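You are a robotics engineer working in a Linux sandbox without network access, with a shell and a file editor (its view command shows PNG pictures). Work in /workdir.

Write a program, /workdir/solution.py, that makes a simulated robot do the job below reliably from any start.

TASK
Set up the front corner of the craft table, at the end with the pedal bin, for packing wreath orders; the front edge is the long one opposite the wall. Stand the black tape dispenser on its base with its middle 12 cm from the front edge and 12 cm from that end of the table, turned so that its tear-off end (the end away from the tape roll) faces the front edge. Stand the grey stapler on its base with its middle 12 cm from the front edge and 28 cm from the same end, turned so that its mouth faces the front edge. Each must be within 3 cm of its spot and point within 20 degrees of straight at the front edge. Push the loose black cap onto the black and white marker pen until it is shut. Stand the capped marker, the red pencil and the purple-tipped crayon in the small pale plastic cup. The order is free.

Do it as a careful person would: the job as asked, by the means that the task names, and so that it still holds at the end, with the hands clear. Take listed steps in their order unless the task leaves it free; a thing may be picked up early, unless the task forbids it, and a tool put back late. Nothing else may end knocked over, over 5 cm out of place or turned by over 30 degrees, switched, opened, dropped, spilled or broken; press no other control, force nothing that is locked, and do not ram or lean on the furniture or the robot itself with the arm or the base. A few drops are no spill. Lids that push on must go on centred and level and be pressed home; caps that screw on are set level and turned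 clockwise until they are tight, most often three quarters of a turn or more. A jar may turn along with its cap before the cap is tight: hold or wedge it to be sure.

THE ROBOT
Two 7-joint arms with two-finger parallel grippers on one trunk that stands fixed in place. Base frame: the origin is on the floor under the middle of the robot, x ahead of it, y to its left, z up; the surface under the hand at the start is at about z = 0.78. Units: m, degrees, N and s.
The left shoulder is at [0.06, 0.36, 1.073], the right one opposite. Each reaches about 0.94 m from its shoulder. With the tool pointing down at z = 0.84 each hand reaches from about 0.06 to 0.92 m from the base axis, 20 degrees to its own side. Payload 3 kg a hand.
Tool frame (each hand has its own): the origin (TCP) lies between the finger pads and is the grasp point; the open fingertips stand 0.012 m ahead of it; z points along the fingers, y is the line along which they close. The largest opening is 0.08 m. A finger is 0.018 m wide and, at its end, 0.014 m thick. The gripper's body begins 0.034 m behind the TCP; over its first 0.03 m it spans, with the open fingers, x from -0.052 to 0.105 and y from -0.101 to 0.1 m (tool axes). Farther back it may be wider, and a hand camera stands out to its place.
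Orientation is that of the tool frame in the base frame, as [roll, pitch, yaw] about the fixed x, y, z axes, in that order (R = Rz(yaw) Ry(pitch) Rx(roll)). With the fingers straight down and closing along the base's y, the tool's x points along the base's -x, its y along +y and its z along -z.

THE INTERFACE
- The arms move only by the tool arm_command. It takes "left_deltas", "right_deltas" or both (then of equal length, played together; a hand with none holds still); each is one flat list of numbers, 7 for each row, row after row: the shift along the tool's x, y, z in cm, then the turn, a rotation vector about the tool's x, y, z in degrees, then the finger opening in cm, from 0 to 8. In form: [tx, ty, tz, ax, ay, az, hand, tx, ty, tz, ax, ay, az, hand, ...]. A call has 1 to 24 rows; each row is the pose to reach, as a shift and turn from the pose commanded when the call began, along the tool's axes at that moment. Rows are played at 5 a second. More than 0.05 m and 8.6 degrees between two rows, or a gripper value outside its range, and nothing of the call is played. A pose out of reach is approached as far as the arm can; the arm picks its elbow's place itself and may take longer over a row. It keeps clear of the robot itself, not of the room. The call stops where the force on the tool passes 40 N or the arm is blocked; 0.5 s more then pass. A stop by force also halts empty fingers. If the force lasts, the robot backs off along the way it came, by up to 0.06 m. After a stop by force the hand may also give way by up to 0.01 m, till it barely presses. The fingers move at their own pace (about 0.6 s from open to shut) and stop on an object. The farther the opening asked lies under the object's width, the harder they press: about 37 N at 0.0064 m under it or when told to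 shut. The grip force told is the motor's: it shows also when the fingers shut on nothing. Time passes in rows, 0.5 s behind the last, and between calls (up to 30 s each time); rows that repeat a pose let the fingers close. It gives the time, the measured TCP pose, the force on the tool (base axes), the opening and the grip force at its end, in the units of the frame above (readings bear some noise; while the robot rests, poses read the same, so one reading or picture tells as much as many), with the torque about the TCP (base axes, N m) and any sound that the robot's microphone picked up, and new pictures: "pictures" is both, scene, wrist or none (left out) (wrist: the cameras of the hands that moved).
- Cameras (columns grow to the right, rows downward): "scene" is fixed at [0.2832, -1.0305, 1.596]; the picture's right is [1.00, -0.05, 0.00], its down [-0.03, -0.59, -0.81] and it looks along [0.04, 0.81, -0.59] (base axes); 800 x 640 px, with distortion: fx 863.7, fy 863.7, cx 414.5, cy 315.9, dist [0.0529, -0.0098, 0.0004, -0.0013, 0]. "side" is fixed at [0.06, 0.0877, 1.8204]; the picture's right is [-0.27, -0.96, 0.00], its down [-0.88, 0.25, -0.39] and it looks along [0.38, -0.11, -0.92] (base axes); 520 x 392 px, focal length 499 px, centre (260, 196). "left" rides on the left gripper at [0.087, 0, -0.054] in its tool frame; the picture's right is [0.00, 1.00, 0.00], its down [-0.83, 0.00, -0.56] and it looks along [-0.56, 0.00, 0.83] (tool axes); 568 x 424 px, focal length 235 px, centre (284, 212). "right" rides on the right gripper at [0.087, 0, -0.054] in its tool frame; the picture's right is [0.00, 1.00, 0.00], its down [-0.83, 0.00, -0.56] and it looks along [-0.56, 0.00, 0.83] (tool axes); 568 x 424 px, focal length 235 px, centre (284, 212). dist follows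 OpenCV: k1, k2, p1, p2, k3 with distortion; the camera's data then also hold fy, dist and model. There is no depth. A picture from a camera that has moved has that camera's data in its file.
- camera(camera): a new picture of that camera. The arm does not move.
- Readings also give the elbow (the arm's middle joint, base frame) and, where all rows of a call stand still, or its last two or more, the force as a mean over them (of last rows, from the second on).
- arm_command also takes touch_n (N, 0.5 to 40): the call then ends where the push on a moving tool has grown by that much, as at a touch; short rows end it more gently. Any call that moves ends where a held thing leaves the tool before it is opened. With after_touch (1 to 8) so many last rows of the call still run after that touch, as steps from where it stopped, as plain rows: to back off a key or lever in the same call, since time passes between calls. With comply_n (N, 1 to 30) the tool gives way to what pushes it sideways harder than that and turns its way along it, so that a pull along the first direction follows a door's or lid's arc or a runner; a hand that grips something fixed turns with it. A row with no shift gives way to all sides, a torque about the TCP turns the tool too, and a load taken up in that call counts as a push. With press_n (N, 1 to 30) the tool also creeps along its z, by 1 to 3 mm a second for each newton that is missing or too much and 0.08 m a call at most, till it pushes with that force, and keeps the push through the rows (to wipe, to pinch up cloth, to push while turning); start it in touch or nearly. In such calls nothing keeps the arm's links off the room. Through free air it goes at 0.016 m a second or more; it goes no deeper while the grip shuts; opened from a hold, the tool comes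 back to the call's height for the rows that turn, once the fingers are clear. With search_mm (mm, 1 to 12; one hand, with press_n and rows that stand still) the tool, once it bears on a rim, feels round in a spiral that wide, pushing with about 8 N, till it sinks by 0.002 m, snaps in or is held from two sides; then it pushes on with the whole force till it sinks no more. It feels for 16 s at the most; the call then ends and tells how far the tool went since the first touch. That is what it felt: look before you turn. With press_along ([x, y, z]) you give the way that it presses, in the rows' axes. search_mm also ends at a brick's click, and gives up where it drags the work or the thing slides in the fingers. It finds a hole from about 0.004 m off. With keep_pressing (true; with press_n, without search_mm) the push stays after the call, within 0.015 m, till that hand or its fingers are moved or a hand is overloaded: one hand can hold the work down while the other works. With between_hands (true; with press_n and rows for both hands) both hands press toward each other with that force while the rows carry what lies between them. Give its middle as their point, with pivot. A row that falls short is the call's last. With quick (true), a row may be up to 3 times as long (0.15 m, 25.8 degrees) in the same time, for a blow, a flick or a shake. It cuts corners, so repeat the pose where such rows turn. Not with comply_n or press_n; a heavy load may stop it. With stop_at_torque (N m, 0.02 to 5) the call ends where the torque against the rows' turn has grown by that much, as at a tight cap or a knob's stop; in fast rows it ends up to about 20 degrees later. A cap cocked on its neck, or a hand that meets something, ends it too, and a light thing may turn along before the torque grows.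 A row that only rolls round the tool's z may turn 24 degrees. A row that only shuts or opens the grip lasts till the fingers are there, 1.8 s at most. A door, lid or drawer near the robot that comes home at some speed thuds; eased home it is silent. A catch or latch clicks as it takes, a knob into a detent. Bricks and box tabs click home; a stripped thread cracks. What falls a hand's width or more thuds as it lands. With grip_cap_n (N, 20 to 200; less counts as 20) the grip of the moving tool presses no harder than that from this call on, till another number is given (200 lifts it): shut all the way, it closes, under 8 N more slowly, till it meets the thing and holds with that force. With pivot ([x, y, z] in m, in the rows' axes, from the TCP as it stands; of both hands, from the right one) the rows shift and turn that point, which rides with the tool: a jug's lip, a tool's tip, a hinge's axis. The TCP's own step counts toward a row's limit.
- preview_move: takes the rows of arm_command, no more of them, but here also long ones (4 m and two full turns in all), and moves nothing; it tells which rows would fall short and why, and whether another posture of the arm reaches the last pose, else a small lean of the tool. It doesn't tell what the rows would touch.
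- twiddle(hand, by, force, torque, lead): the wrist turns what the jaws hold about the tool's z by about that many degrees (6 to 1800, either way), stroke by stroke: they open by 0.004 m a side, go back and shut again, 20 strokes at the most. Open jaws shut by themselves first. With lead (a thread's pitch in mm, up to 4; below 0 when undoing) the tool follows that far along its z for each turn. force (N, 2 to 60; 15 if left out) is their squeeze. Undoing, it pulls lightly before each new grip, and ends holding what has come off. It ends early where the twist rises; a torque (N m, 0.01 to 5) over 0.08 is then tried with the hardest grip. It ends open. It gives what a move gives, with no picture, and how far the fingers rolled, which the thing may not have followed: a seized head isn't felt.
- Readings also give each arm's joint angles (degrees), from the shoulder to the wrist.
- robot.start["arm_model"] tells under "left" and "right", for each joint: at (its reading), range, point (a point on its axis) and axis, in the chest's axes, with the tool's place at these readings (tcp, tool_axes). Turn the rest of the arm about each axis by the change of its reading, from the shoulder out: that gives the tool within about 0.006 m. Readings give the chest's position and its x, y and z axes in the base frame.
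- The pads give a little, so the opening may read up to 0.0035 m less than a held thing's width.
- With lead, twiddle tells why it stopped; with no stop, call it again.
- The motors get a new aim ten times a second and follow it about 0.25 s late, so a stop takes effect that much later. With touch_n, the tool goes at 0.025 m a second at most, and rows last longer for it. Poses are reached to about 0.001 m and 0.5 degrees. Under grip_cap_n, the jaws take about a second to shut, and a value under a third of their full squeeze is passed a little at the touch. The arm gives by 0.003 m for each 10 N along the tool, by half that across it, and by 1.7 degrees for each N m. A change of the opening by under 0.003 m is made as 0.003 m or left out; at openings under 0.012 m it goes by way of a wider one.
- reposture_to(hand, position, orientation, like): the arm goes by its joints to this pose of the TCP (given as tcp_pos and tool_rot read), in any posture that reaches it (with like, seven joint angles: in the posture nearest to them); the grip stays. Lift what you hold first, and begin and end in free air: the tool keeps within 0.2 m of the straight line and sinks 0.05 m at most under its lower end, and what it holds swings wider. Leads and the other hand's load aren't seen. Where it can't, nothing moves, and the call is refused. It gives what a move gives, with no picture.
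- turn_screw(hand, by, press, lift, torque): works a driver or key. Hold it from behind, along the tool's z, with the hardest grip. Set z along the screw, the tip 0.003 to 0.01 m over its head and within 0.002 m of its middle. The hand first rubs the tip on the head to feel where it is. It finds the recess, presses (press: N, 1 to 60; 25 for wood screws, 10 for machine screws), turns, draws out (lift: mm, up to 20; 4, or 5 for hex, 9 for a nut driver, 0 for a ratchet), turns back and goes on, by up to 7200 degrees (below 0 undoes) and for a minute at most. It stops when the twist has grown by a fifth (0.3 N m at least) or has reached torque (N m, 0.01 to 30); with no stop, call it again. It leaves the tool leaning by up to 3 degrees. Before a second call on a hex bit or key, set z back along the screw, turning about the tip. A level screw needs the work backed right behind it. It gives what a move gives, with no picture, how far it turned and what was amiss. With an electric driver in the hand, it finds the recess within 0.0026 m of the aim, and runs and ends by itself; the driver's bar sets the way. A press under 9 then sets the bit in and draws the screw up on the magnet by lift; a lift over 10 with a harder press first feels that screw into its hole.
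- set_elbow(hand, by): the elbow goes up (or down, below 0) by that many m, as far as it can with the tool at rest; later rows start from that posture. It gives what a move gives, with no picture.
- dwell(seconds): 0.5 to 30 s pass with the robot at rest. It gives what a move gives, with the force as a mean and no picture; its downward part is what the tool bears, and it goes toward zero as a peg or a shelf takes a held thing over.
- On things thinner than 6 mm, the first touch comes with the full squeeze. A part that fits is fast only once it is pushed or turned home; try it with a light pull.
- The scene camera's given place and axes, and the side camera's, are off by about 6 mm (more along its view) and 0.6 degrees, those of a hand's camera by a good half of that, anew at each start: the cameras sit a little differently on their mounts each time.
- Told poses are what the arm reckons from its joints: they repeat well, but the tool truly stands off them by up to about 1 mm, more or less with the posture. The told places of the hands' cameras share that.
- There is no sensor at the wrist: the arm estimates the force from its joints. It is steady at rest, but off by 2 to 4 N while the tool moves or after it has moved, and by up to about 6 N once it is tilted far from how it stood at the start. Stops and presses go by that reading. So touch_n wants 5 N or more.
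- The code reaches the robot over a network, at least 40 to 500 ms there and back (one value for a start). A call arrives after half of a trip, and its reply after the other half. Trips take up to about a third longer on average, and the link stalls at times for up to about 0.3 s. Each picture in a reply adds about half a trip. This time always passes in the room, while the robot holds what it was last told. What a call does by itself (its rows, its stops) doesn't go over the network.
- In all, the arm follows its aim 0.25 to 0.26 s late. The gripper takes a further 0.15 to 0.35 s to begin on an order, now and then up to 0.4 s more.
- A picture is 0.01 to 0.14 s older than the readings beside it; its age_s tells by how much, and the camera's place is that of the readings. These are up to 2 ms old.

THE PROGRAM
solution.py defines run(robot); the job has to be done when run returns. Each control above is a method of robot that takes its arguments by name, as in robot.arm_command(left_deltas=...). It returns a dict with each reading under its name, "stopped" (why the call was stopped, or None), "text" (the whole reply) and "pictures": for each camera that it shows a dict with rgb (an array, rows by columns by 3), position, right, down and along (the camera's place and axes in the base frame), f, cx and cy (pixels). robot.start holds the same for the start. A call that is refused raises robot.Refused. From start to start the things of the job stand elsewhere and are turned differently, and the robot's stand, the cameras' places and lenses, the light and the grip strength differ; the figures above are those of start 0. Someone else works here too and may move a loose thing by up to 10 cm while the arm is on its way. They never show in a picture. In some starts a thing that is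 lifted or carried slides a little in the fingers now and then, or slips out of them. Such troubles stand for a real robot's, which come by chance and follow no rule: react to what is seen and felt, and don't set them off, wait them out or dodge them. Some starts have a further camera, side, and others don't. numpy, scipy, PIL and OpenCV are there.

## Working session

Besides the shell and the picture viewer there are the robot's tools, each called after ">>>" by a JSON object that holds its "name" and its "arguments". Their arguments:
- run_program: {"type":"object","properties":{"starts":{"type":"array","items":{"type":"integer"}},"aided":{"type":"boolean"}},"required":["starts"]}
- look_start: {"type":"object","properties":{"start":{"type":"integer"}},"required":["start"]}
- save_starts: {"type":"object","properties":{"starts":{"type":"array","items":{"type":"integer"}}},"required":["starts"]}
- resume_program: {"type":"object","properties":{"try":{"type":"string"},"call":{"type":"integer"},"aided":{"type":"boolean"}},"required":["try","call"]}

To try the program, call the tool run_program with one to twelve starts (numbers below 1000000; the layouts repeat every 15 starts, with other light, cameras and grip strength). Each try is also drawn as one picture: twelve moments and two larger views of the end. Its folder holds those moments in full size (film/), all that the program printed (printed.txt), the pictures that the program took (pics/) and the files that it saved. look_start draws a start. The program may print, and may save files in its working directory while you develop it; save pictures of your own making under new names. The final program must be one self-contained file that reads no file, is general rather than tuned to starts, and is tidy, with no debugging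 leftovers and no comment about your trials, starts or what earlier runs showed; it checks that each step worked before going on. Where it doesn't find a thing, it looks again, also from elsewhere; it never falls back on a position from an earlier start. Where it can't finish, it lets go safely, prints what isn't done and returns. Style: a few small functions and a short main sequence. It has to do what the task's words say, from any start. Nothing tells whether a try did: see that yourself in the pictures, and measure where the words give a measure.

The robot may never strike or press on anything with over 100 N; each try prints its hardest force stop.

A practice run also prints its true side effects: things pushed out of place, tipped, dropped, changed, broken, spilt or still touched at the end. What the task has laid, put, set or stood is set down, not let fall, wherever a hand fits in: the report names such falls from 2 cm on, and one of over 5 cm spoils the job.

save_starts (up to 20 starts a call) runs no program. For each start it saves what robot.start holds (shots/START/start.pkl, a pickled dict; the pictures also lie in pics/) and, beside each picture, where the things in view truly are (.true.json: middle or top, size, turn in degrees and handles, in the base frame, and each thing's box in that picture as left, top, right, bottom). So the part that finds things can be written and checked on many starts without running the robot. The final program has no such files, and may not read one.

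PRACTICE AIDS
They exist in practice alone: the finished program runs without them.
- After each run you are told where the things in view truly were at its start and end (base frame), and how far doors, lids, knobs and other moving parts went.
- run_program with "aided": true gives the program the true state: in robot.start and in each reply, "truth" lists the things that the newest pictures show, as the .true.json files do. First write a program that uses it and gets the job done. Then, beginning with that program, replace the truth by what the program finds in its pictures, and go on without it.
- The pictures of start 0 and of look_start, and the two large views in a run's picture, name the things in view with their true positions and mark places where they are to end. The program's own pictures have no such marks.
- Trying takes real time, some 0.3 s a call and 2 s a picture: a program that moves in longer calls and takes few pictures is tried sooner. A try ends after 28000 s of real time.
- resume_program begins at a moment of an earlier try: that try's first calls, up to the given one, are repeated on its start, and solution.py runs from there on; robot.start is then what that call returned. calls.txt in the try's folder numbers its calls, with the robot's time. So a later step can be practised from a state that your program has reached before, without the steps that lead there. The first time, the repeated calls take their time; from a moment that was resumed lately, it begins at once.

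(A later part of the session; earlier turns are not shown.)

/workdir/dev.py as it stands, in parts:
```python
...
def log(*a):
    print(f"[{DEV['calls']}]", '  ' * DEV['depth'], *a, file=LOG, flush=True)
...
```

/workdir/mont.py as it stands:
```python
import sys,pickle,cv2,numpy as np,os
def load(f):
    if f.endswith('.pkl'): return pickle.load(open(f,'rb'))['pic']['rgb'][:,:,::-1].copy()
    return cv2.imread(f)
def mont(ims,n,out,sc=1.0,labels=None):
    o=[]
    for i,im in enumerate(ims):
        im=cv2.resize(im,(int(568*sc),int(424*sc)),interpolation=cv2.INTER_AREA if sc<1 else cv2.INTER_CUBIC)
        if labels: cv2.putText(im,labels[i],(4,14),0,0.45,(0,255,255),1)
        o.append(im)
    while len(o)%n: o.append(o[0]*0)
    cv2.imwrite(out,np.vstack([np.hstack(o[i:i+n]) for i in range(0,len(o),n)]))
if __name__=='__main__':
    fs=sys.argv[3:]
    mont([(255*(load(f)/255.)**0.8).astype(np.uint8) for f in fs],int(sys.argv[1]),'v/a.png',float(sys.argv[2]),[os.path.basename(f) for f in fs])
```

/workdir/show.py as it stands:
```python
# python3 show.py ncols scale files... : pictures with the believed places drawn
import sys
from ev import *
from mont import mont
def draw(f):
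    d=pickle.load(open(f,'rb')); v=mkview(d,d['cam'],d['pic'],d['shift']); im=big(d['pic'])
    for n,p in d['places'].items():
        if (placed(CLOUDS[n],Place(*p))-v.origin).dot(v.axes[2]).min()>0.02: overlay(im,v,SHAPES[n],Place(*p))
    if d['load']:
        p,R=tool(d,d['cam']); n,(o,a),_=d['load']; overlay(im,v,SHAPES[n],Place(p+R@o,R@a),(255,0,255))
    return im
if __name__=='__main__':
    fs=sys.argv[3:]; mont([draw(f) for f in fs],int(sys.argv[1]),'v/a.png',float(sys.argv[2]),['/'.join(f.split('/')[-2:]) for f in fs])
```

```bash
cd /workdir; cut -c1-190 runs/011_start0/log.txt | grep -v -E "stock|camera|feel_table" | sed -n '12,200p' | grep -v "look_from_side"
```

```text
[32]      approach right [  0.389  -0.178   0.83  180.      0.   ] j [  8   4  20 160  -5  16  32]
[33]      STOP stopped in row 21 (right hand): the force on the tool passed its limit at 40 N (the readings are from after the stop); the commanded pose is now the measured one
[33]      feel right left mm 42.3 F [0.2 0.1 1.3]
[34]  > stand_on_spot dispenser
[37]      find dispenser True 0.82 err mm [0.4, 1.3, -36.2] az 60 tilt 90 true -120.0 0
[37]    > fetch dispenser
[42]      find dispenser True 0.81 err mm [0.2, -0.1, -36.2] az 60 tilt 90 true -120.0 0
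[44]      feel left left mm 0.8 F [-2.6 -0.8  1.3]
[45]      grip left 0 0.0579
[45]    > set_down left
[48]         inhand dispenser true [11.1 -0.3 11.6] believed [12.  -0.  47.8] yaw/tilt 0.0 0 pose [180.  -0.] w 0.0579
[49]      feel left left mm 7.8 F [-2.7  0.7 -4.4]
[50]      grip left 0.08 0.0799
[52]        truth dispenser [0.37, -0.258, 0.816] 0.0 0 pic 9
[52]      find dispenser True 0.83 err mm [-1.5, -1.3, -36.2] az 180 tilt 90 true 0.0 0
[55]      find dispenser True 0.82 err mm [-0.8, -0.2, -36.2] az -179 tilt 90 true 0.0 0
[55]  > stand_in_cup capped marker
[55]    > shut_marker
[55]      > fetch marker
[57]        approach left [ 0.488 -0.071  0.874 90.    10.   ] j [ 47  28  -1 108  -8  51 -37]
[58]        find marker True 0.84 err mm [0.3, -2.2, -0.2] az 90 tilt 90 true 0.0 90
[60]        feel left left mm 0.5 F [-3.5  0.3  1. ]
[61]        grip left 0 0.0167
[65]         inhand marker true [11.  -0.3  6.7] believed [ 9.4 -0.   7. ] yaw/tilt -173.0 45 pose [270.  55.] w 0.0167
[65]      approach left [  0.499   0.134   0.873 270.     55.   ] j [ 29  15 -15 139  86  56  32]
[65]      > fetch cap
[68]        approach right [ 0.49  -0.261  0.898  0.     0.   ] j [   2    0   12  149    0   31 -167]
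[69]          truth marker [0.499, 0.123, 0.878] -173.0 45 pic 12
[69]        find cap True 0.8 err mm [1.8, 0.4, 0.3] az 0 tilt 0 true -90.0 0
[71]        feel right left mm 0.7 F [3.1 0.  2.5]
[72]        grip right 0 0.0176
[75]         inhand cap true [-2.6  0.3 15.1] believed [-0.7  0.  15.3] yaw/tilt 180.0 45 pose [270. -45.] w 0.0176
[75]      approach right [  0.499  -0.123   0.981 270.    -44.8  ] j [   3   -3   16  141   66   48 -121]
[77]         inhand marker true [10.4 -0.7  6. ] believed [ 9.4 -0.   7. ] yaw/tilt -174.0 45 pose [270.  55.] w 0.0167
[78]        truth marker [0.499, -0.017, 0.878] -174.0 45 pic 13
[78]        truth cap [0.499, -0.11, 0.972] 180.0 45 pic 13
[81]         inhand cap true [-2.7  0.1 15.3] believed [-0.7  0.  15.3] yaw/tilt 180.0 45 pose [270. -45.] w 0.0176
[82]      feel right left mm 0.9 F [ 1.2 -1.1  1.9]
[83]      HEARD snap
[83]      STOP stopped in row 10 (right hand): it sank and bears again, or is held from two sides; the commanded pose is now the measured one
[84]      grip left 0.04 0.0398
[85]    > lower_into_cup right
[90]         inhand capped marker true [-2.1  0.3 67.9] believed [-0.9 -0.  68.6] yaw/tilt -172.0 15 pose [-90. -15.] w 0.0176
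[90]      approach right [  0.496  -0.076   0.992 270.    -14.8  ] j [ 11  -2  19 135  20  41 -74]
[91]        truth marker [0.496, -0.057, 0.927] -172.0 15 pic 15
[91]        truth cap [0.496, -0.07, 0.979] 180.0 15 pic 15
[91]      find cup True 0.71 err mm [0.5, 1.4, -0.2] az 0 tilt 0 true 92.0 0
[93]         inhand capped marker true [-2.   0.8 67.5] believed [-0.9 -0.  68.6] yaw/tilt -172.0 15 pose [-90. -15.] w 0.0176
[95]      feel right left mm 12.5 F [-0.8 -0.2  1.4]
[96]      grip right 0.027999999999999997 0.0277
[97]    > look_into_cup
[100]        truth marker [0.578, -0.015, 0.84] -173.0 29 pic 16
[100]        truth cap [0.579, -0.041, 0.887] 179.0 29 pic 16
[100]      find cup True 0.67 err mm [0.5, 2.0, -0.2] az 0 tilt 0 true 92.0 0
[103]      find cup True 0.64 err mm [-0.2, 1.3, -0.2] az 0 tilt 0 true 92.0 0
[103]      in cup capped marker True [0.44, 0.7] err mm [0.6, 0.7, -3.2] az -89 tilt 26 true -173.0 29
[103]  > stand_on_spot stapler
[110]      find stapler True 0.72 err mm [0.1, 0.6, -16.2] az 89 tilt 90 true -90.0 0
[110]    > fetch stapler
[116]      approach right [  0.342   0.366   0.896 269.615   0.   ] j [ 52  60  31  58 -28  69 -10]
[117]      find stapler True 0.58 err mm [0.3, -0.4, -16.2] az 90 tilt 90 true -90.0 0
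[119]      feel right left mm 0.5 F [1.5 1.5 1.9]
[120]      grip right 0 0.035
[120]    > set_down right
[123]         inhand stapler true [ 0.5 -0.3 20. ] believed [ 0.5 -0.  36. ] yaw/tilt 0.0 0 pose [-0. -0.] w 0.0348
[123]      approach right [ 0.369 -0.098  0.834  0.    -0.2  ] j [ -30   17   63  153  -38   24 -112]
[124]      feel right left mm 8.0 F [ 1.1  0.1 -1.9]
[125]      grip right 0.07 0.0697
[127]        truth stapler [0.37, -0.098, 0.796] 0.0 0 pic 20
[127]      find stapler True 0.67 err mm [1.0, 0.7, -16.2] az -179 tilt 90 true 0.0 0
[130]      find stapler True 0.62 err mm [1.0, 8.2, -16.2] az -174 tilt 90 true 0.0 0
[130]  > stand_in_cup crayon
[130]    > fetch crayon
[134]      reposture_to right
[136]      approach left [  0.463   0.206   0.874  38.21  -10.   ] j [  79    8  -58  146   25   38 -142]
[137]      find crayon True 0.81 err mm [-1.2, -1.9, -0.2] az -142 tilt 90 true -142.0 0
[139]      feel left left mm 0.4 F [-3.   1.2 -0.3]
[140]      grip left 0 0.0066
[140]    > lower_into_cup left
[141]      PREVIEW left hand would fall short: row 17, 18, 19, 20, 21, 22, 23, 24 (row 17: joint 2, 7 at its end (1 is at the shoulder); short by 0.002 m and 61.0 degrees; another
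[142]      PREVIEW left hand would fall short: row 18, 19, 20, 21, 22, 23, 24 (row 18: joint 2, 7 at its end (1 is at the shoulder); short by 0.002 m and 57.0 degrees; another pos
[143]      PREVIEW left hand would fall short: row 18, 19, 20, 21, 22, 23, 24 (row 18: joint 2, 7 at its end (1 is at the shoulder); short by 0.002 m and 56.0 degrees; another pos
[144]      PREVIEW left hand would fall short: row 16, 17, 18, 19, 20, 21, 22, 23, 24 (row 16: joint 2, 7 at its end (1 is at the shoulder); short by 0.001 m and 64.0 degrees; ano
[145]      PREVIEW left hand would fall short: row 17, 18, 19, 20, 21, 22, 23, 24 (row 17: joint 2, 7 at its end (1 is at the shoulder); short by 0.001 m and 59.0 degrees; another
[146]      PREVIEW left hand would fall short: row 17, 18, 19, 20, 21, 22, 23, 24 (row 17: joint 2, 7 at its end (1 is at the shoulder); short by 0.001 m and 58.0 degrees; another
[147]      PREVIEW left hand would fall short: row 17, 18, 19, 20, 21, 22, 23, 24 (row 17: joint 2, 7 at its end (1 is at the shoulder); short by 0.002 m and 53.0 degrees; another
[148]      PREVIEW left hand would fall short: row 17, 18, 19, 20, 21, 22, 23, 24 (row 17: joint 2, 7 at its end (1 is at the shoulder); short by 0.002 m and 52.0 degrees; another
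[149]      PREVIEW left hand would fall short: row 17, 18, 19, 20, 21, 22, 23, 24 (row 17: joint 2, 7 at its end (1 is at the shoulder); short by 0.002 m and 55.0 degrees; another
[150]      PREVIEW left hand would fall short: row 16, 17, 18, 19, 20, 21, 22, 23, 24 (row 16: joint 2, 7 at its end (1 is at the shoulder); short by 0.001 m and 55.0 degrees; ano
[151]      PREVIEW left hand would fall short: row 16, 17, 18, 19, 20, 21, 22, 23, 24 (row 16: joint 2, 7 at its end (1 is at the shoulder); short by 0.001 m and 59.0 degrees; ano
[152]      PREVIEW left hand would fall short: row 16, 17, 18, 19, 20, 21, 22, 23, 24 (row 16: joint 2, 7 at its end (1 is at the shoulder); short by 0.002 m and 57.0 degrees; ano
[153]      PREVIEW left hand would fall short: row 15, 16, 17, 18, 19, 20, 21, 22, 23, 24 (row 15: joint 2, 7 at its end (1 is at the shoulder); short by 0.001 m and 57.0 degrees;
[154]      PREVIEW left hand would fall short: row 16, 17, 18, 19, 20, 21, 22, 23, 24 (row 16: joint 2, 7 at its end (1 is at the shoulder); short by 0.001 m and 52.0 degrees; ano
[155]      PREVIEW left hand would fall short: row 16, 17, 18, 19, 20, 21, 22, 23, 24 (row 16: joint 2, 7 at its end (1 is at the shoulder); short by 0.001 m and 55.0 degrees; ano
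[156]      PREVIEW left hand would fall short: row 15, 16, 17, 18, 19, 20, 21, 22, 23, 24 (row 15: joint 2, 7 at its end (1 is at the shoulder); short by 0.002 m and 57.0 degrees;
[157]      PREVIEW left hand would fall short: row 15, 16, 17, 18, 19, 20, 21, 22, 23, 24 (row 15: joint 2, 7 at its end (1 is at the shoulder); short by 0.002 m and 61.0 degrees;
[158]      PREVIEW left hand would fall short: row 16, 17, 18, 19, 20, 21, 22, 23, 24 (row 16: joint 2, 7 at its end (1 is at the shoulder); short by 0.002 m and 55.0 degrees; ano
[159]      PREVIEW left hand would fall short: row 16, 17, 18, 19, 20, 21, 22, 23, 24 (row 16: joint 2, 7 at its end (1 is at the shoulder); short by 0.003 m and 68.0 degrees; ano
[160]      PREVIEW left hand would fall short: row 17, 18, 19, 20, 21, 22, 23, 24 (row 17: the arm is stretched; short by 0.015 m and 322.0 degrees; another posture of the arm rea
[161]      PREVIEW left hand would fall short: row 17, 18, 19, 20, 21, 22, 23, 24 (row 17: the arm is stretched; short by 0.021 m and 311.0 degrees; another posture of the arm rea
[162]      PREVIEW left hand would fall short: row 15, 16, 17, 18, 19, 20, 21, 22, 23, 24 (row 15: joint 2, 7 at its end (1 is at the shoulder); short by 0.001 m and 51.0 degrees;
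[163]      PREVIEW left hand would fall short: row 15, 16, 17, 18, 19, 20, 21, 22, 23, 24 (row 15: joint 2, 7 at its end (1 is at the shoulder); short by 0.001 m and 54.0 degrees;
[164]      PREVIEW left hand would fall short: row 16, 17, 18, 19, 20, 21, 22, 23, 24 (row 16: joint 2, 7 at its end (1 is at the shoulder); short by 0.001 m and 48.0 degrees; ano
[166]         inhand crayon true [-30.3   0.2  15.2] believed [-31.5   0.   15.7] yaw/tilt -142.0 1 pose [ 38. -10.] w 0.0066
[167]      reposture_to left
[170]         inhand crayon true [-30.7   0.1  15.3] believed [-31.5   0.   15.7] yaw/tilt -130.0 90 pose [240.  81.] w 0.0066
[170]      approach left [  0.58    0.134   0.948 240.     80.199] j [  3  36   0 102  63 100  37]
[171]        truth crayon [0.574, 0.126, 0.915] -130.0 90 pic 23
[171]      find cup True 0.75 err mm [-1.2, -3.4, -0.2] az 0 tilt 0 true 92.0 0
[173]         inhand crayon true [-30.7  -0.1  14.7] believed [-31.5   0.   15.7] yaw/tilt 131.0 90 pose [240.  80.] w 0.0066
[175]      feel left left mm 10.7 F [-1.8 -0.2  2.3]
[176]      grip left 0.018000000000000002 0.0176
[177]    > look_into_cup
[180]        truth crayon [0.592, -0.013, 0.829] 81.0 78 pic 24
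[180]      find cup True 0.73 err mm [-1.0, -0.1, -0.2] az 0 tilt 0 true 92.0 0
[183]      find cup True 0.78 err mm [-0.5, 0.3, -0.2] az 0 tilt 0 true 92.0 0
[183]      in cup capped marker True [0.63, 0.67] err mm [0.8, -0.3, -3.0] az -95 tilt 25 true -173.0 29
[183]      in cup crayon True [0.53, 0.47] err mm [0.4, 1.8, -1.5] az -98 tilt 14 true 81.0 78
[183]  > stand_in_cup pencil
[183]    > fetch pencil
[185]      approach left [ 0.3    0.081  0.872 90.179  0.   ] j [ 41  -6   9 162   2  24 -42]
[186]      find pencil True 0.8 err mm [-0.3, -4.0, -0.5] az -90 tilt 90 true -90.0 0
[188]      feel left left mm 0.6 F [-3.3  0.8  0.7]
[189]      grip left 0 0.0059
[189]    > lower_into_cup left
[190]      PREVIEW left hand would fall short: row 23, 24 (row 23: joint 5, 6 at its end (1 is at the shoulder); short by 0.058 m and 1.0 degrees; another posture of the arm reach
[191]      PREVIEW left hand would fall short: row 23, 24 (row 23: joint 5, 6 at its end (1 is at the shoulder); short by 0.058 m and 1.0 degrees; another posture of the arm reach
[192]      PREVIEW left hand would fall short: row 23, 24 (row 23: joint 5, 6 at its end (1 is at the shoulder); short by 0.058 m and 1.0 degrees; another posture of the arm reach
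[196]         inhand pencil true [-48.4  -0.3   8.1] believed [-51.6   0.    8.9] yaw/tilt -168.0 90 pose [-75.  90.] w 0.0059
[196]      approach left [  0.458   0.084   1.005 285.     90.2  ] j [ 25  -1 -10 154 117  77  24]
[197]        truth pencil [0.46, 0.076, 0.957] -170.0 90 pic 27
[197]      find cup True 0.65 err mm [2.5, -3.1, -0.2] az 0 tilt 0 true 92.0 0
[199]         inhand pencil true [-48.6  -0.6   8.1] believed [-51.6   0.    8.9] yaw/tilt -175.0 90 pose [-75.  90.] w 0.0059
[201]      feel left left mm 8.4 F [0.3 1.3 0.7]
[202]      grip left 0.0174 0.0169
[203]    > look_into_cup
[206]        truth pencil [0.553, -0.011, 0.867] 29.0 85 pic 28
[206]      find cup True 0.65 err mm [-1.5, -0.8, -0.2] az 0 tilt 0 true 92.0 0
[209]      find cup True 0.73 err mm [-1.0, 0.1, -0.2] az 0 tilt 0 true 92.0 0
[209]      in cup capped marker True [0.59, 0.66] err mm [0.4, 0.5, -3.0] az -97 tilt 25 true -174.0 29
[209]      in cup crayon False False err mm [0.9, 3.6, -1.5] az -98 tilt 14 true 78.0 76
[209]      in cup pencil False False err mm [12.2, 9.5, -0.4] az -143 tilt 0 true 29.0 85
[212]      find cup True 0.64 err mm [0.3, -0.4, -0.2] az 0 tilt 0 true 92.0 0
[212]      in cup crayon True [0.29, 0.58, 0.56] err mm [0.1, -0.7, -1.6] az 73 tilt 14 true 78.0 76
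[212]      in cup pencil True [0.16, 0.66, 0.52] err mm [-0.1, 3.2, -3.6] az -134 tilt 20 true 29.0 85
[212]  > survey
[212]    > overview
[233]    > look_into_cup
[236]      find cup True 0.67 err mm [-0.5, 0.7, -0.2] az 0 tilt 0 true 92.0 0
[239]      find cup True 0.54 err mm [0.5, 2.6, -0.2] az 0 tilt 0 true 92.0 0
[239]      in cup capped marker False False err mm [1.9, 2.9, -3.0] az -97 tilt 25 true -174.0 29
[239]      in cup crayon False False err mm [0.3, 2.3, -1.6] az 73 tilt 14 true 78.0 76
[239]      in cup pencil False False err mm [0.1, 6.2, -3.6] az -134 tilt 20 true 29.0 85
[242]      find cup True 0.65 err mm [-0.2, 1.3, -0.2] az 0 tilt 0 true 92.0 0
[242]      in cup capped marker True [0.63, 0.42, 0.73] err mm [-0.4, 1.7, -3.1] az -89 tilt 26 true -174.0 29
[242]      in cup crayon False False err mm [-0.4, 0.9, -1.6] az 73 tilt 14 true 78.0 76
[242]      in cup pencil True [0.17, 0.52, 0.54] err mm [1.0, 5.0, -2.6] az -130 tilt 18 true 29.0 85
[243]      PREVIEW right hand would fall short: row 21, 22, 23, 24 (row 21: joint 2, 7 at its end (1 is at the shoulder); short by 0.008 m and 135.0 degrees; another posture of th
[244]      PREVIEW right hand would fall short: row 21, 22, 23, 24 (row 21: joint 2, 7 at its end (1 is at the shoulder); short by 0.008 m and 135.0 degrees; another posture of th
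[245]      PREVIEW right hand would fall short: row 21, 22, 23, 24 (row 21: joint 2, 7 at its end (1 is at the shoulder); short by 0.014 m and 134.0 degrees; another posture of th
[247]      reposture_to right
[250]      find cup True 0.73 err mm [-0.7, 0.5, -0.2] az 0 tilt 0 true 92.0 0
[250]      in cup crayon True [0.31, 0.16, 0.56, 0.59] err mm [-3.0, -2.4, -0.5] az 79 tilt 7 true 78.0 76
[250]  > let_go
```

View /workdir/runs/011_start0/film.png

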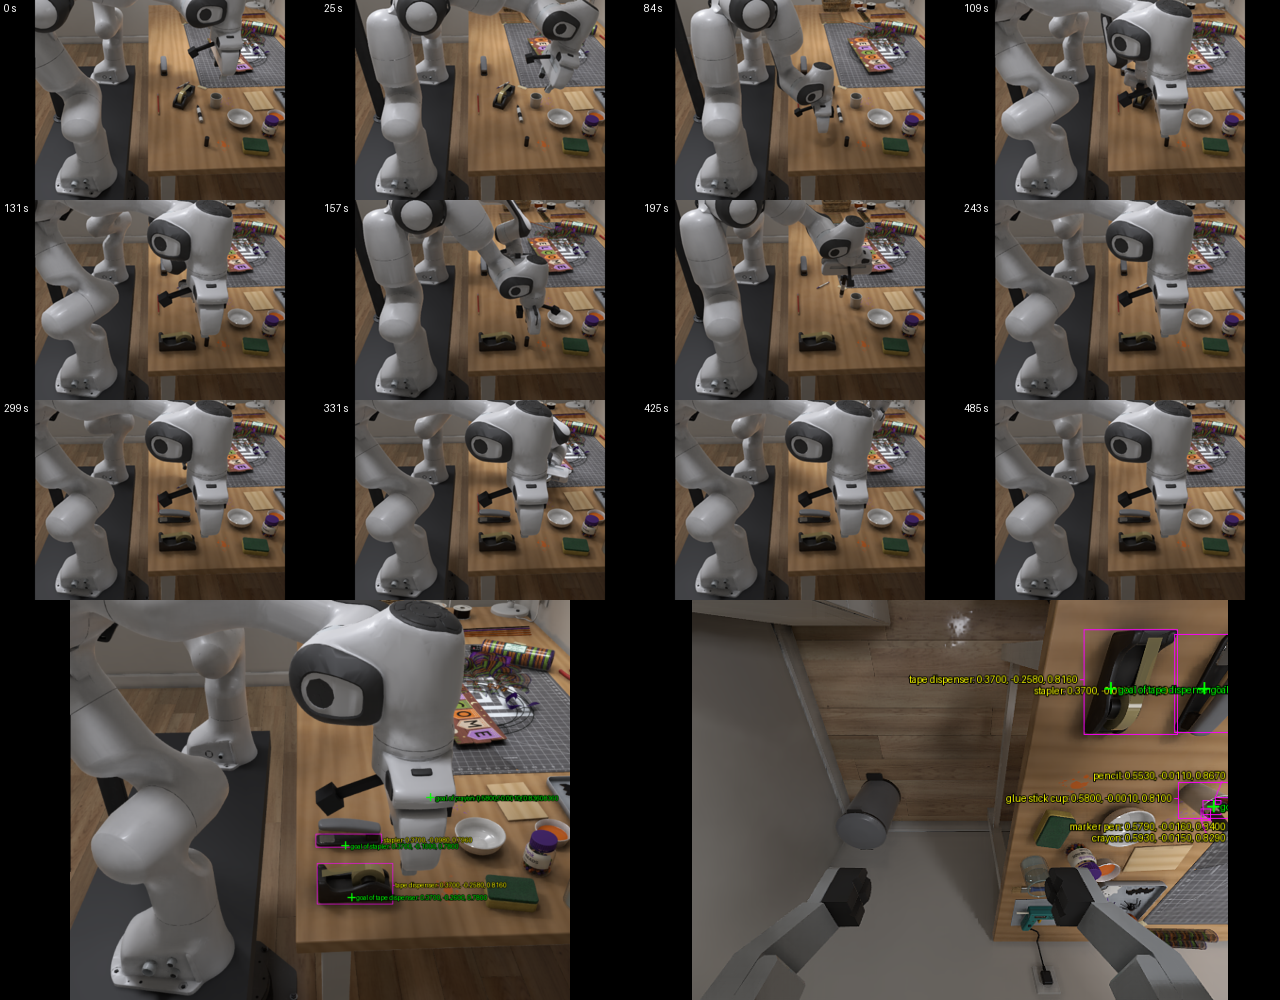

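```bash
cd /workdir; cat > lg.sh <<'E'
#!/bin/bash
# lg.sh run from to
awk -F'[][]' -v a=${2:-0} -v b=${3:-99999} '$2>=a && $2<=b' runs/$1/log.txt | grep -v -E "stock|camera|feel_table|PREVIEW|> (look_|overview|stand_|set_down|lower)" | sed -E 's/ +/ /g; s/ \(the readings.*//; s/; the commanded.*//' | cut -c1-${W:-150}
E
chmod +x lg.sh; ./lg.sh 011_start1 55 150; echo; ./lg.sh 011_start2 55 240
```

```text
[57] approach left [ 0.492 0.026 0.874 90. 0. ] j [ 24 18 14 128 -7 35 -47]
[58] find marker True 0.84 err mm [0.1, -2.3, -0.3] az 90 tilt 90 true 0.0 90
[60] feel left left mm 0.4 F [ 0. -0.8 -0.4]
[61] grip left 0 0.0164
[65] inhand marker true [13.4 0.2 4.4] believed [10.1 0. 4.7] yaw/tilt -171.0 45 pose [270. 45.] w 0.0164
[65] approach left [ 0.502 0.134 0.873 270. 45.2 ] j [ 17 12 1 139 78 43 41]
[65] > fetch cap
[67] approach right [ 0.491 -0.159 0.898 210. 0. ] j [-25 7 49 142 -10 34 2]
[68] truth marker [0.502, 0.121, 0.879] -171.0 45 pic 12
[68] find cap True 0.88 err mm [-1.0, 1.3, 0.2] az 0 tilt 0 true -90.0 0
[70] feel right left mm 0.8 F [-0.2 0.2 1.2]
[71] grip right 0 0.0176
[73] HEARD thud
[73] STOP stopped in row 14 (right hand): the held thing left the tool
[73] SETBACK the cap slipped out of the fingers
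[73] > let_go
[77] reposture_to right
[77] > put_aside left
[81] inhand marker true [11.4 -0.4 3.4] believed [10.1 0. 4.7] yaw/tilt 0.0 90 pose [90. 0.] w 0.0164
[81] approach left [ 0.512 0.014 0.811 90. 0.2 ] j [ 23 29 14 122 -14 30 -43]
[82] feel left left mm 7.0 F [-1. -0.2 -0.6]
[83] grip left 0.04 0.0396
[85] truth marker [0.512, 0.025, 0.789] 0.0 90 pic 13
[85] truth cap [0.503, -0.112, 0.802] -26.0 0 pic 13
[85] find marker True 0.84 err mm [-0.2, -2.5, -0.3] az 90 tilt 90 true 0.0 90
[87] > survey
[107] > shut_marker
[107] > fetch marker
[111] approach left [ 0.513 0.01 0.874 90.179 0. ] j [ 17 22 21 122 -13 38 -43]
[112] find marker True 0.84 err mm [-0.2, -2.5, -0.3] az 89 tilt 90 true 0.0 90
[114] feel left left mm 0.2 F [-0.3 -0.6 0.7]
[115] grip left 0 0.0166
[119] inhand marker true [10.9 0.3 4. ] believed [10.1 0. 5. ] yaw/tilt -174.0 45 pose [270. 45.] w 0.0164
[119] approach left [ 0.502 0.134 0.873 270. 45. ] j [ 10 13 9 139 76 41 42]
[119] > fetch cap
[121] approach right [ 0.504 -0.113 0.898 240. 0. ] j [ -5 12 34 136 -12 36 -23]
[122] truth marker [0.502, 0.123, 0.877] -173.0 45 pic 21
[122] find cap True 0.88 err mm [-1.5, 0.5, 0.2] az 0 tilt 0 true -26.0 0
[124] feel right left mm 0.8 F [0. 0.4 2.2]
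[125] grip right 0 0.0176
[128] inhand cap true [ 0.8 -0.6 15.1] believed [ 0.7 -0. 15.3] yaw/tilt 3.0 45 pose [-90. -45.] w 0.0176
[128] approach right [ 0.502 -0.122 0.982 270. -45.1 ] j [-76 36 95 146 18 24 -90]
[130] inhand marker true [11.2 0.2 3.5] believed [10.1 0. 5. ] yaw/tilt -174.0 45 pose [270. 45.] w 0.0164
[131] truth marker [0.501, -0.017, 0.879] -174.0 45 pic 22
[131] truth cap [0.502, -0.112, 0.971] 3.0 45 pic 22
[134] inhand cap true [ 0.9 -1.3 14.8] believed [ 0.7 -0. 15.3] yaw/tilt 3.0 45 pose [-90. -45.] w 0.0176
[135] feel right left mm 19.0 F [-0.5 -0.8 0.6]
[136] HEARD snap
[136] STOP stopped in row 10 (right hand): it sank and bears again, or is held from two sides
[137] grip left 0.04 0.0396
[143] inhand capped marker true [-0. 0. 67.9] believed [ 0.8 0. 68.7] yaw/tilt -171.0 16 pose [-90. -15.] w 0.0176
[143] approach right [ 0.561 0.057 0.992 270. -15.1 ] j [ -2 24 44 110 -6 43 -49]
[144] truth marker [0.561, 0.074, 0.927] -171.0 16 pic 24
[144] truth cap [0.561, 0.06, 0.978] 4.0 16 pic 24
[144] find cup True 0.73 err mm [-2.5, 1.8, -0.3] az 0 tilt 0 true 17.0 0
[146] inhand capped marker true [ 0.6 -0.8 68.1] believed [ 0.8 0. 68.7] yaw/tilt -171.0 16 pose [-90. -15.] w 0.0176
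[148] feel right left mm 13.0 F [ 0.3 -1.4 1.4]
[149] grip right 0.027999999999999997 0.0276

[57] approach left [ 0.545 -0.074 0.874 90.716 0. ] j [ 35 32 7 104 -6 44 -44]
[58] find marker True 0.84 err mm [-0.1, -2.2, -0.2] az 90 tilt 90 true 0.0 90
[60] feel left left mm 0.4 F [-0.1 0.4 2. ]
[61] grip left 0 0.0168
[68] inhand marker true [10.6 -0.3 4.1] believed [ 9.8 -0. 4.9] yaw/tilt -173.0 45 pose [270. 45.] w 0.0168
[68] approach left [ 0.503 0.134 0.873 270. 45. ] j [ 25 12 -6 139 79 44 41]
[68] > fetch cap
[71] approach right [ 0.541 -0.262 0.898 330. 0. ] j [-104 -16 117 138 24 37 -155]
[72] truth marker [0.503, 0.123, 0.878] -173.0 45 pic 12
[72] find cap True 0.66 err mm [9.0, -5.1, 0.3] az 0 tilt 0 true -90.0 0
[74] feel right left mm 0.4 F [ 0.3 0.9 -0.1]
[75] grip right 0 0.0168
[78] inhand cap true [-11.4 -0.1 15.6] believed [-0.4 0. 15.3] yaw/tilt -158.0 45 pose [-90. -45.] w 0.0168
[78] approach right [ 0.503 -0.122 0.982 270. -44.9 ] j [-106 4 124 141 63 45 -120]
[80] inhand marker true [8.8 0.3 3. ] believed [ 9.8 -0. 4.9] yaw/tilt -174.0 45 pose [270. 45.] w 0.0168
[81] truth marker [0.502, -0.016, 0.877] -174.0 45 pic 13
[81] truth cap [0.503, -0.103, 0.979] -158.0 45 pic 13
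[84] inhand cap true [-11.1 -0. 14.7] believed [-0.4 0. 15.3] yaw/tilt -158.0 45 pose [270. -45.] w 0.0168
[85] feel right left mm 26.9 F [ 0.4 -1.8 2.7]
[86] STOP stopped in row 10 (right hand): the held thing left the tool
[86] SETBACK the cap slipped out of the fingers
[86] > let_go
[88] HEARD thud
[90] reposture_to right
[90] > put_aside left
[108] inhand marker true [7.5 0.2 5.7] believed [ 9.8 -0. 4.9] yaw/tilt 88.0 102 pose [180. 0.] w 0.0168
[108] approach left [ 0.493 0.019 0.812 180. 0. ] j [ 47 26 -8 126 8 28 33]
[109] feel left left mm 13.0 F [-1.4 0.4 -2.6]
[110] grip left 0.04 0.0399
[112] truth marker [0.485, 0.019, 0.789] 90.0 90 pic 15
[112] find marker True 0.84 err mm [2.5, -0.4, -0.2] az -180 tilt 90 true 90.0 90
[114] > survey
[117] truth cap [0.493, 0.603, 0.789] 100.0 90 pic 16
[134] > shut_marker
[134] > fetch marker
[138] approach left [ 0.5 0.018 0.874 179.821 0. ] j [ 43 19 -5 126 2 35 36]
[139] find marker True 0.85 err mm [3.0, -0.2, -0.2] az -180 tilt 90 true 90.0 90
[141] feel left left mm 0.7 F [-0.3 0.4 3. ]
[142] grip left 0 0.0168
[145] inhand marker true [12.8 0.4 3.8] believed [10.4 0. 4.5] yaw/tilt -174.0 45 pose [270. 45.] w 0.0168
[145] approach left [ 0.553 0.134 0.872 270. 45.2 ] j [ 14 18 2 130 73 44 45]
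[145] > fetch cap
[148] approach right [ 0.301 0.128 0.898 270. 0. ] j [ 18 20 46 128 -23 40 -10]
[149] truth marker [0.552, 0.122, 0.879] -174.0 45 pic 23
[149] find cap False 0.11 err mm [-192.0, -474.5, 13.3] az 0 tilt 0 true 100.0 90
[149] SETBACK the cap is not where it was
[149] > let_go
[152] > put_aside left
[156] inhand marker true [10.8 -0.2 4. ] believed [10.4 0. 4.5] yaw/tilt 0.0 90 pose [90. 0.] w 0.0168
[156] approach left [ 0.483 0.009 0.811 90. 0.2 ] j [ 25 27 14 126 -13 28 -41]
[157] feel left left mm 7.2 F [ 0.4 0.1 -0.1]
[158] grip left 0.04 0.0396
[160] truth marker [0.483, 0.019, 0.789] 0.0 90 pic 24
[160] find marker True 0.83 err mm [-0.6, -2.3, -0.2] az 90 tilt 90 true 0.0 90
[162] > survey
[188] find stapler True 0.65 err mm [-2.0, 0.6, -16.2] az 90 tilt 90 true -90.0 0
[188] > fetch stapler
[194] approach right [ 0.345 0.241 0.896 269.973 0. ] j [ 27 41 44 99 -34 54 -5]
[195] find stapler True 0.58 err mm [0.5, 0.6, -16.2] az 90 tilt 90 true -90.0 0
[197] feel right left mm 0.5 F [0.6 0.1 0.7]
[198] grip right 0 0.0189
[199] grip right 0.07 0.0699
[200] SETBACK the fingers missed the stapler
[200] > let_go
[203] > survey
[206] truth stapler [0.365, 0.239, 0.796] -95.0 0 pic 33
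[227] find stapler True 0.67 err mm [-0.7, 1.1, -16.2] az 86 tilt 90 true -95.0 0
[227] > fetch stapler
[229] approach right [ 0.364 0.241 0.896 265.345 0. ] j [ 22 46 50 96 -41 58 1]
[230] find stapler True 0.61 err mm [-3.0, 1.1, -16.2] az 89 tilt 90 true -95.0 0
[232] feel right left mm 0.4 F [ 1.5 -0.4 0. ]
[233] grip right 0 0.0189
[234] grip right 0.07 0.0696
[235] SETBACK the fingers missed the stapler
[235] > let_go
[238] > let_go
```

```bash
cd /workdir; ls runs/011_start2/*.pkl | xargs -n1 basename | tr '\n' ' '; python3 show.py 3 1.0 runs/011_start2/{012,013,014,032,040}_*.pkl runs/011_start1/023_*.pkl; grep -E "camera|stock" runs/011_start2/log.txt | cut -c1-250; python3 - <<'E'
import pickle,glob
for k in ('012','032','040'):
    d=pickle.load(open(glob.glob(f'/workdir/runs/011_start2/{k}_*')[0],'rb')); h=d['cam']; print(h,d[h+'_tcp_pos'],d[h+'_tool_rot'],d[h+'_grip_width'],d['pic']['position'],d['pic'].get('age_s'))
E
```

```text
001_overview.pkl 002_overview.pkl 003_overview.pkl 004_overview.pkl 005_overview.pkl 006_overview.pkl 007_look_from_side.pkl 008_fetch.pkl 009_set_down.pkl 010_look_from_side.pkl 011_fetch.pkl 012_fetch.pkl 013_shut_marker.pkl 014_shut_marker.pkl 015_set_down.pkl 016_overview.pkl 017_overview.pkl 018_overview.pkl 019_overview.pkl 020_overview.pkl 021_overview.pkl 022_fetch.pkl 023_fetch.pkl 024_set_down.pkl 025_overview.pkl 026_overview.pkl 027_overview.pkl 028_overview.pkl 029_overview.pkl 030_overview.pkl 031_look_from_side.pkl 032_fetch.pkl 033_overview.pkl 034_overview.pkl 035_overview.pkl 036_overview.pkl 037_overview.pkl 038_overview.pkl 039_look_from_side.pkl 040_fetch.pkl [11]      camera [-0.8 -0.7  0.5]
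[22]      camera [ 2.3  0.2 -0.4]
[22]    stock 0.78 [ 0.303 -0.381  0.78 ] {'dispenser': [0.501, 0.116], 'stapler': [0.348, 0.238], 'cup': [0.638, 0.007], 'pencil': [0.352, 0.026], 'crayon': [0.387, 0.391], 'marker': [0.545, -0.063], 'cap': [0.54, -0.261]}
[34]    stock 0.7798 [ 0.303 -0.381  0.78 ] {'dispenser': [0.501, 0.116], 'stapler': [0.347, 0.238], 'cup': [0.638, 0.007], 'pencil': [0.352, 0.026], 'crayon': [0.387, 0.391], 'marker': [0.545, -0.064], 'cap': [0.541, -0.262]}
[134]    stock 0.7798 [ 0.303 -0.381  0.78 ] {'stapler': [0.347, 0.239], 'cup': [0.638, 0.007], 'pencil': [0.352, 0.025], 'crayon': [0.387, 0.391], 'dispenser': [0.429, -0.263], 'marker': [0.49, 0.018], 'cap': [0.301, 0.128]}
[182]    stock 0.7798 [ 0.303 -0.381  0.78 ] {'stapler': [0.347, 0.238], 'cup': [0.637, 0.008], 'pencil': [0.352, 0.026], 'crayon': [0.386, 0.39], 'dispenser': [0.429, -0.262], 'cap': [0.294, 0.139], 'marker': [0.485, 0.016]}
[223]    stock 0.7798 [ 0.303 -0.381  0.78 ] {'stapler': [0.365, 0.238], 'cup': [0.638, 0.008], 'pencil': [0.353, 0.025], 'crayon': [0.387, 0.39], 'dispenser': [0.428, -0.262], 'cap': [0.297, 0.159], 'marker': [0.486, 0.015]}
right [0.5408, -0.2618, 0.8979] [180.0, -0.2, -30.0] 0.0399 [ 0.6159 -0.3045  0.9517] 0.046
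right [0.3449, 0.2417, 0.8959] [-179.9, 0.5, -90.2] 0.0699 [0.3448 0.1551 0.9487] 0.015
right [0.3649, 0.2412, 0.896] [-179.8, 0.0, -94.5] 0.0699 [0.3582 0.1555 0.9493] 0.024
```

View /workdir/v/a.png

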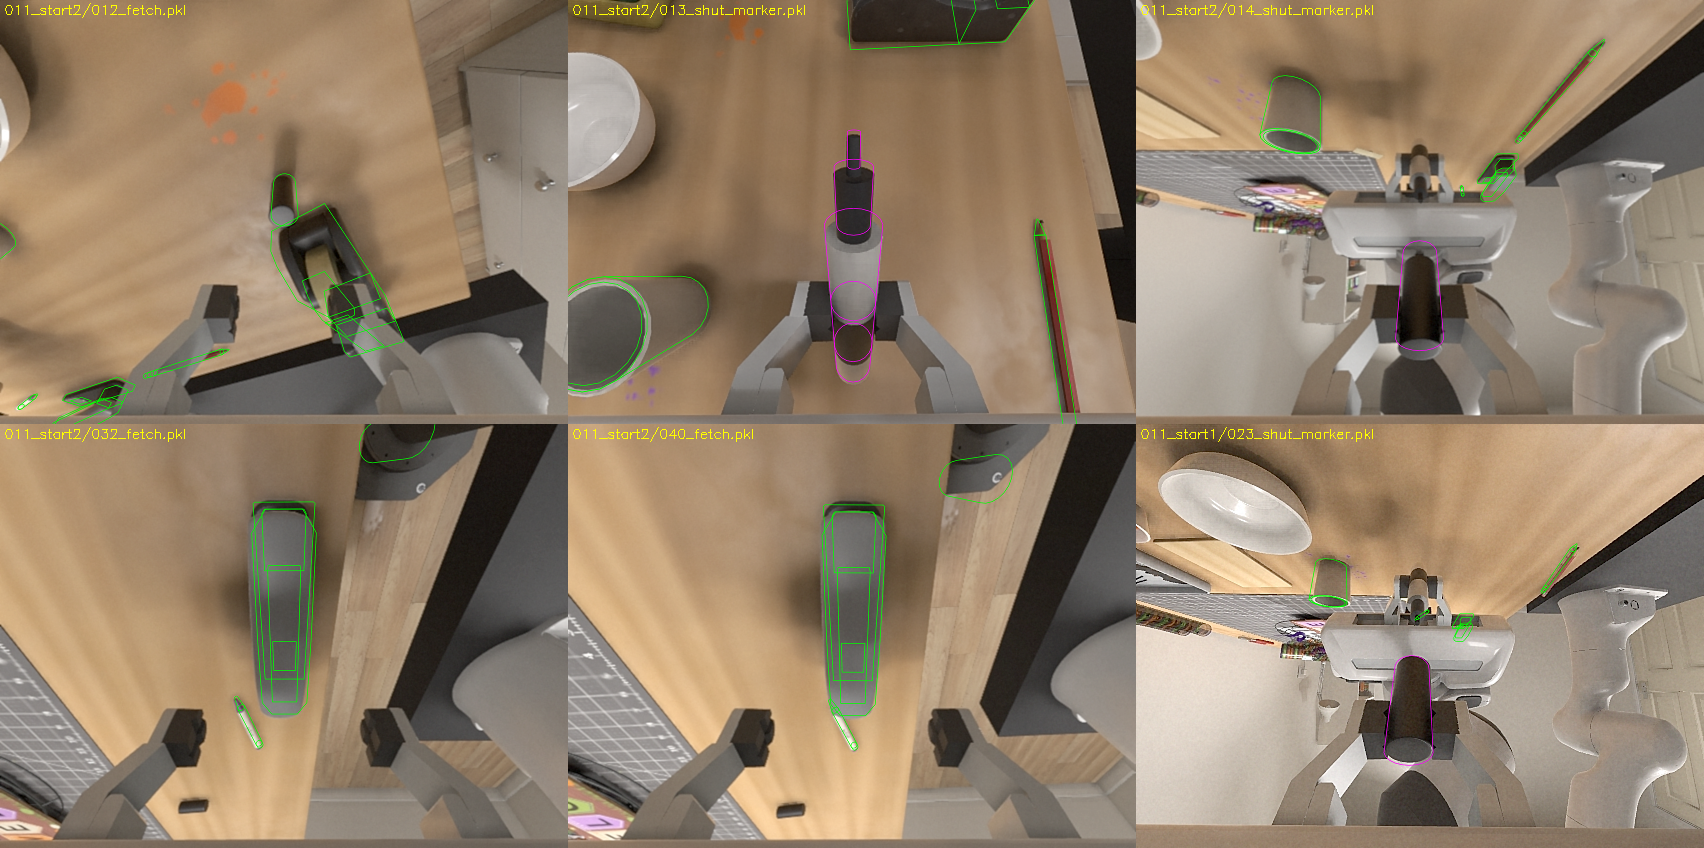

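```bash
cd /workdir; cat > solution.py <<'E'
import pickle
def run(robot):
    def snap(n):
        o=robot.camera(camera='right'); pickle.dump(dict(pic=o['pictures']['right']),open(f'{n}.pkl','wb'))
        print([ (t['centre'],t['yaw'],t['tilt']) for t in o['truth'] if t['name'].startswith('stapler')])
    print(robot.start['right_tcp_pos'],robot.start['right_tool_rot']); snap('a')
    o=robot.arm_command(right_deltas=[0]*6+[0]); print(o['right_grip_width'],o['right_finger_force'],o['right_tcp_pos'],o['stopped'],o['clock']); snap('b')
    o=robot.dwell(seconds=1); print(o['right_grip_width'],o['right_finger_force'],o['right_tcp_pos']); snap('c')
    o=robot.arm_command(right_deltas=[0]*6+[7]); print(o['right_grip_width']); snap('d')
E
```

```text
(no output)
```

>>> {"name": "resume_program", "arguments": {"try": "runs/011_start2", "call": 197, "aided": true}}

```text
start 2: the program crashed; ended at 335 s after 1 calls; force stops 0; side effects: none; picture: runs/012_start2/film.png
truly, at the start (base frame, m): marker pen middle [0.541, -0.06, 0.789], turned 0.0 degrees; glue stick cup middle [0.635, 0.009, 0.81], turned -163.0 degrees; pencil middle [0.35, 0.03, 0.784], turned -90.0 degrees; crayon middle [0.386, 0.391, 0.784], turned -78.0 degrees; tape dispenser middle [0.499, 0.117, 0.816], turned -120.0 degrees; craft table right corner top [0.43, -0.16, 0.78], turned -90.0 degrees; stapler middle [0.347, 0.24, 0.796], turned -90.0 degrees; marker pen cap middle [0.54, -0.26, 0.802], turned -90.0 degrees; bead jar lid middle [0.815, -0.205, 0.859], turned -90.0 degrees; small bowl middle [0.71, -0.13, 0.801], turned -90.0 degrees; sponge middle [0.73, -0.29, 0.796]; stapler arm middle [0.347, 0.239, 0.821], turned to -0.0 degrees (shut 0.0,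 open 9.0); bead jar middle [0.815, -0.205, 0.821], turned -90.0 degrees; brush water jar middle [0.87, -0.31, 0.822], turned -90.0 degrees; paint dish middle [0.885, -0.11, 0.793], turned -90.0 degrees; plywood plaque middle [0.85, 0.03, 0.783], turned -86.0 degrees
truly, at the end (base frame, m): marker pen middle [0.483, 0.019, 0.789], turned 0.0 degrees; glue stick cup middle [0.635, 0.009, 0.81], turned -163.0 degrees; pencil middle [0.35, 0.03, 0.784], turned -90.0 degrees; crayon middle [0.386, 0.391, 0.784], turned -78.0 degrees; tape dispenser middle [0.428, -0.262, 0.816], turned 0.0 degrees; craft table right corner top [0.43, -0.16, 0.78], turned -90.0 degrees; stapler middle [0.347, 0.24, 0.796], turned -90.0 degrees; stapler arm middle [0.347, 0.239, 0.821], turned to -0.0 degrees (shut 0.0, open 9.0); marker pen cap middle [0.493, 0.603, 0.789], turned 100.0 degrees
truly, parts that move: stapler arm turns from 0 (shut) to 9 (open) degrees: -0 at the start, -0 to -0 on the way, -0 at the end
[0.3476, 0.2409, 0.8156] [-179.8, -0.1, -90.0]
Traceback (most recent call last):
  File "solution.py", line 6, in run
    print(robot.start['right_tcp_pos'],robot.start['right_tool_rot']); snap('a')
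                                                                       ~~~~^^^^^
  File "solution.py", line 5, in snap
    print([ (t['centre'],t['yaw'],t['tilt']) for t in o['truth'] if t['name'].startswith('stapler')])
                         ~^^^^^^^
KeyError: 'yaw'
```

```bash
cd /workdir; sed -i "s/t\['name'\].startswith('stapler')/t['name']=='stapler'/" solution.py
```

```text
(no output)
```

>>> {"name": "resume_program", "arguments": {"try": "runs/011_start2", "call": 197, "aided": true}}

```text
start 2: the program ran to its end; ended at 340 s after 7 calls; force stops 0; side effects: stapler arm is still touched; picture: runs/013_start2/film.png
truly, at the start (base frame, m): marker pen middle [0.541, -0.06, 0.789], turned 0.0 degrees; glue stick cup middle [0.635, 0.009, 0.81], turned -163.0 degrees; pencil middle [0.35, 0.03, 0.784], turned -90.0 degrees; crayon middle [0.386, 0.391, 0.784], turned -78.0 degrees; tape dispenser middle [0.499, 0.117, 0.816], turned -120.0 degrees; craft table right corner top [0.43, -0.16, 0.78], turned -90.0 degrees; stapler middle [0.347, 0.24, 0.796], turned -90.0 degrees; marker pen cap middle [0.54, -0.26, 0.802], turned -90.0 degrees; bead jar lid middle [0.815, -0.205, 0.859], turned -90.0 degrees; small bowl middle [0.71, -0.13, 0.801], turned -90.0 degrees; sponge middle [0.73, -0.29, 0.796]; stapler arm middle [0.347, 0.239, 0.821], turned to -0.0 degrees (shut 0.0, open 9.0); bead jar middle [0.815, -0.205, 0.821], turned -90.0 degrees; brush water jar middle [0.87, -0.31, 0.822], turned -90.0 degrees; paint dish middle [0.885, -0.11, 0.793], turned -90.0 degrees; plywood plaque middle [0.85, 0.03, 0.783], turned -86.0 degrees
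truly, at the end (base frame, m): marker pen middle [0.483, 0.019, 0.789], turned 0.0 degrees; glue stick cup middle [0.635, 0.009, 0.81], turned -163.0 degrees; pencil middle [0.35, 0.03, 0.784], turned -90.0 degrees; crayon middle [0.386, 0.391, 0.784], turned -78.0 degrees; tape dispenser middle [0.428, -0.262, 0.816], turned 0.0 degrees; craft table right corner top [0.43, -0.16, 0.78], turned -90.0 degrees; stapler middle [0.368, 0.24, 0.796], turned -95.0 degrees; stapler arm middle [0.367, 0.238, 0.822], turned to -0.0 degrees (shut 0.0, open 9.0); marker pen cap middle [0.493, 0.603, 0.789], turned 100.0 degrees
truly, parts that move: stapler arm turns from 0 (shut) to 9 (open) degrees: -0 at the start, -0 to -0 on the way, -0 at the end
[0.3476, 0.2409, 0.8156] [-179.8, -0.1, -90.0]
[([0.347, 0.24, 0.796], -90.0, 0)]
0.0189 30.3 [0.3479, 0.2407, 0.815] None 336.2
[([0.348, 0.239, 0.8], -90.0, 2)]
0.0189 30.1 [0.3479, 0.2407, 0.815]
[([0.348, 0.239, 0.8], -90.0, 2)]
0.0699
[([0.368, 0.24, 0.796], -95.0, 2)]
```

```bash
cd /workdir; python3 mont.py 4 0.7 runs/013_start2/{a,b,c,d}.pkl
```

```text
(no output)
```

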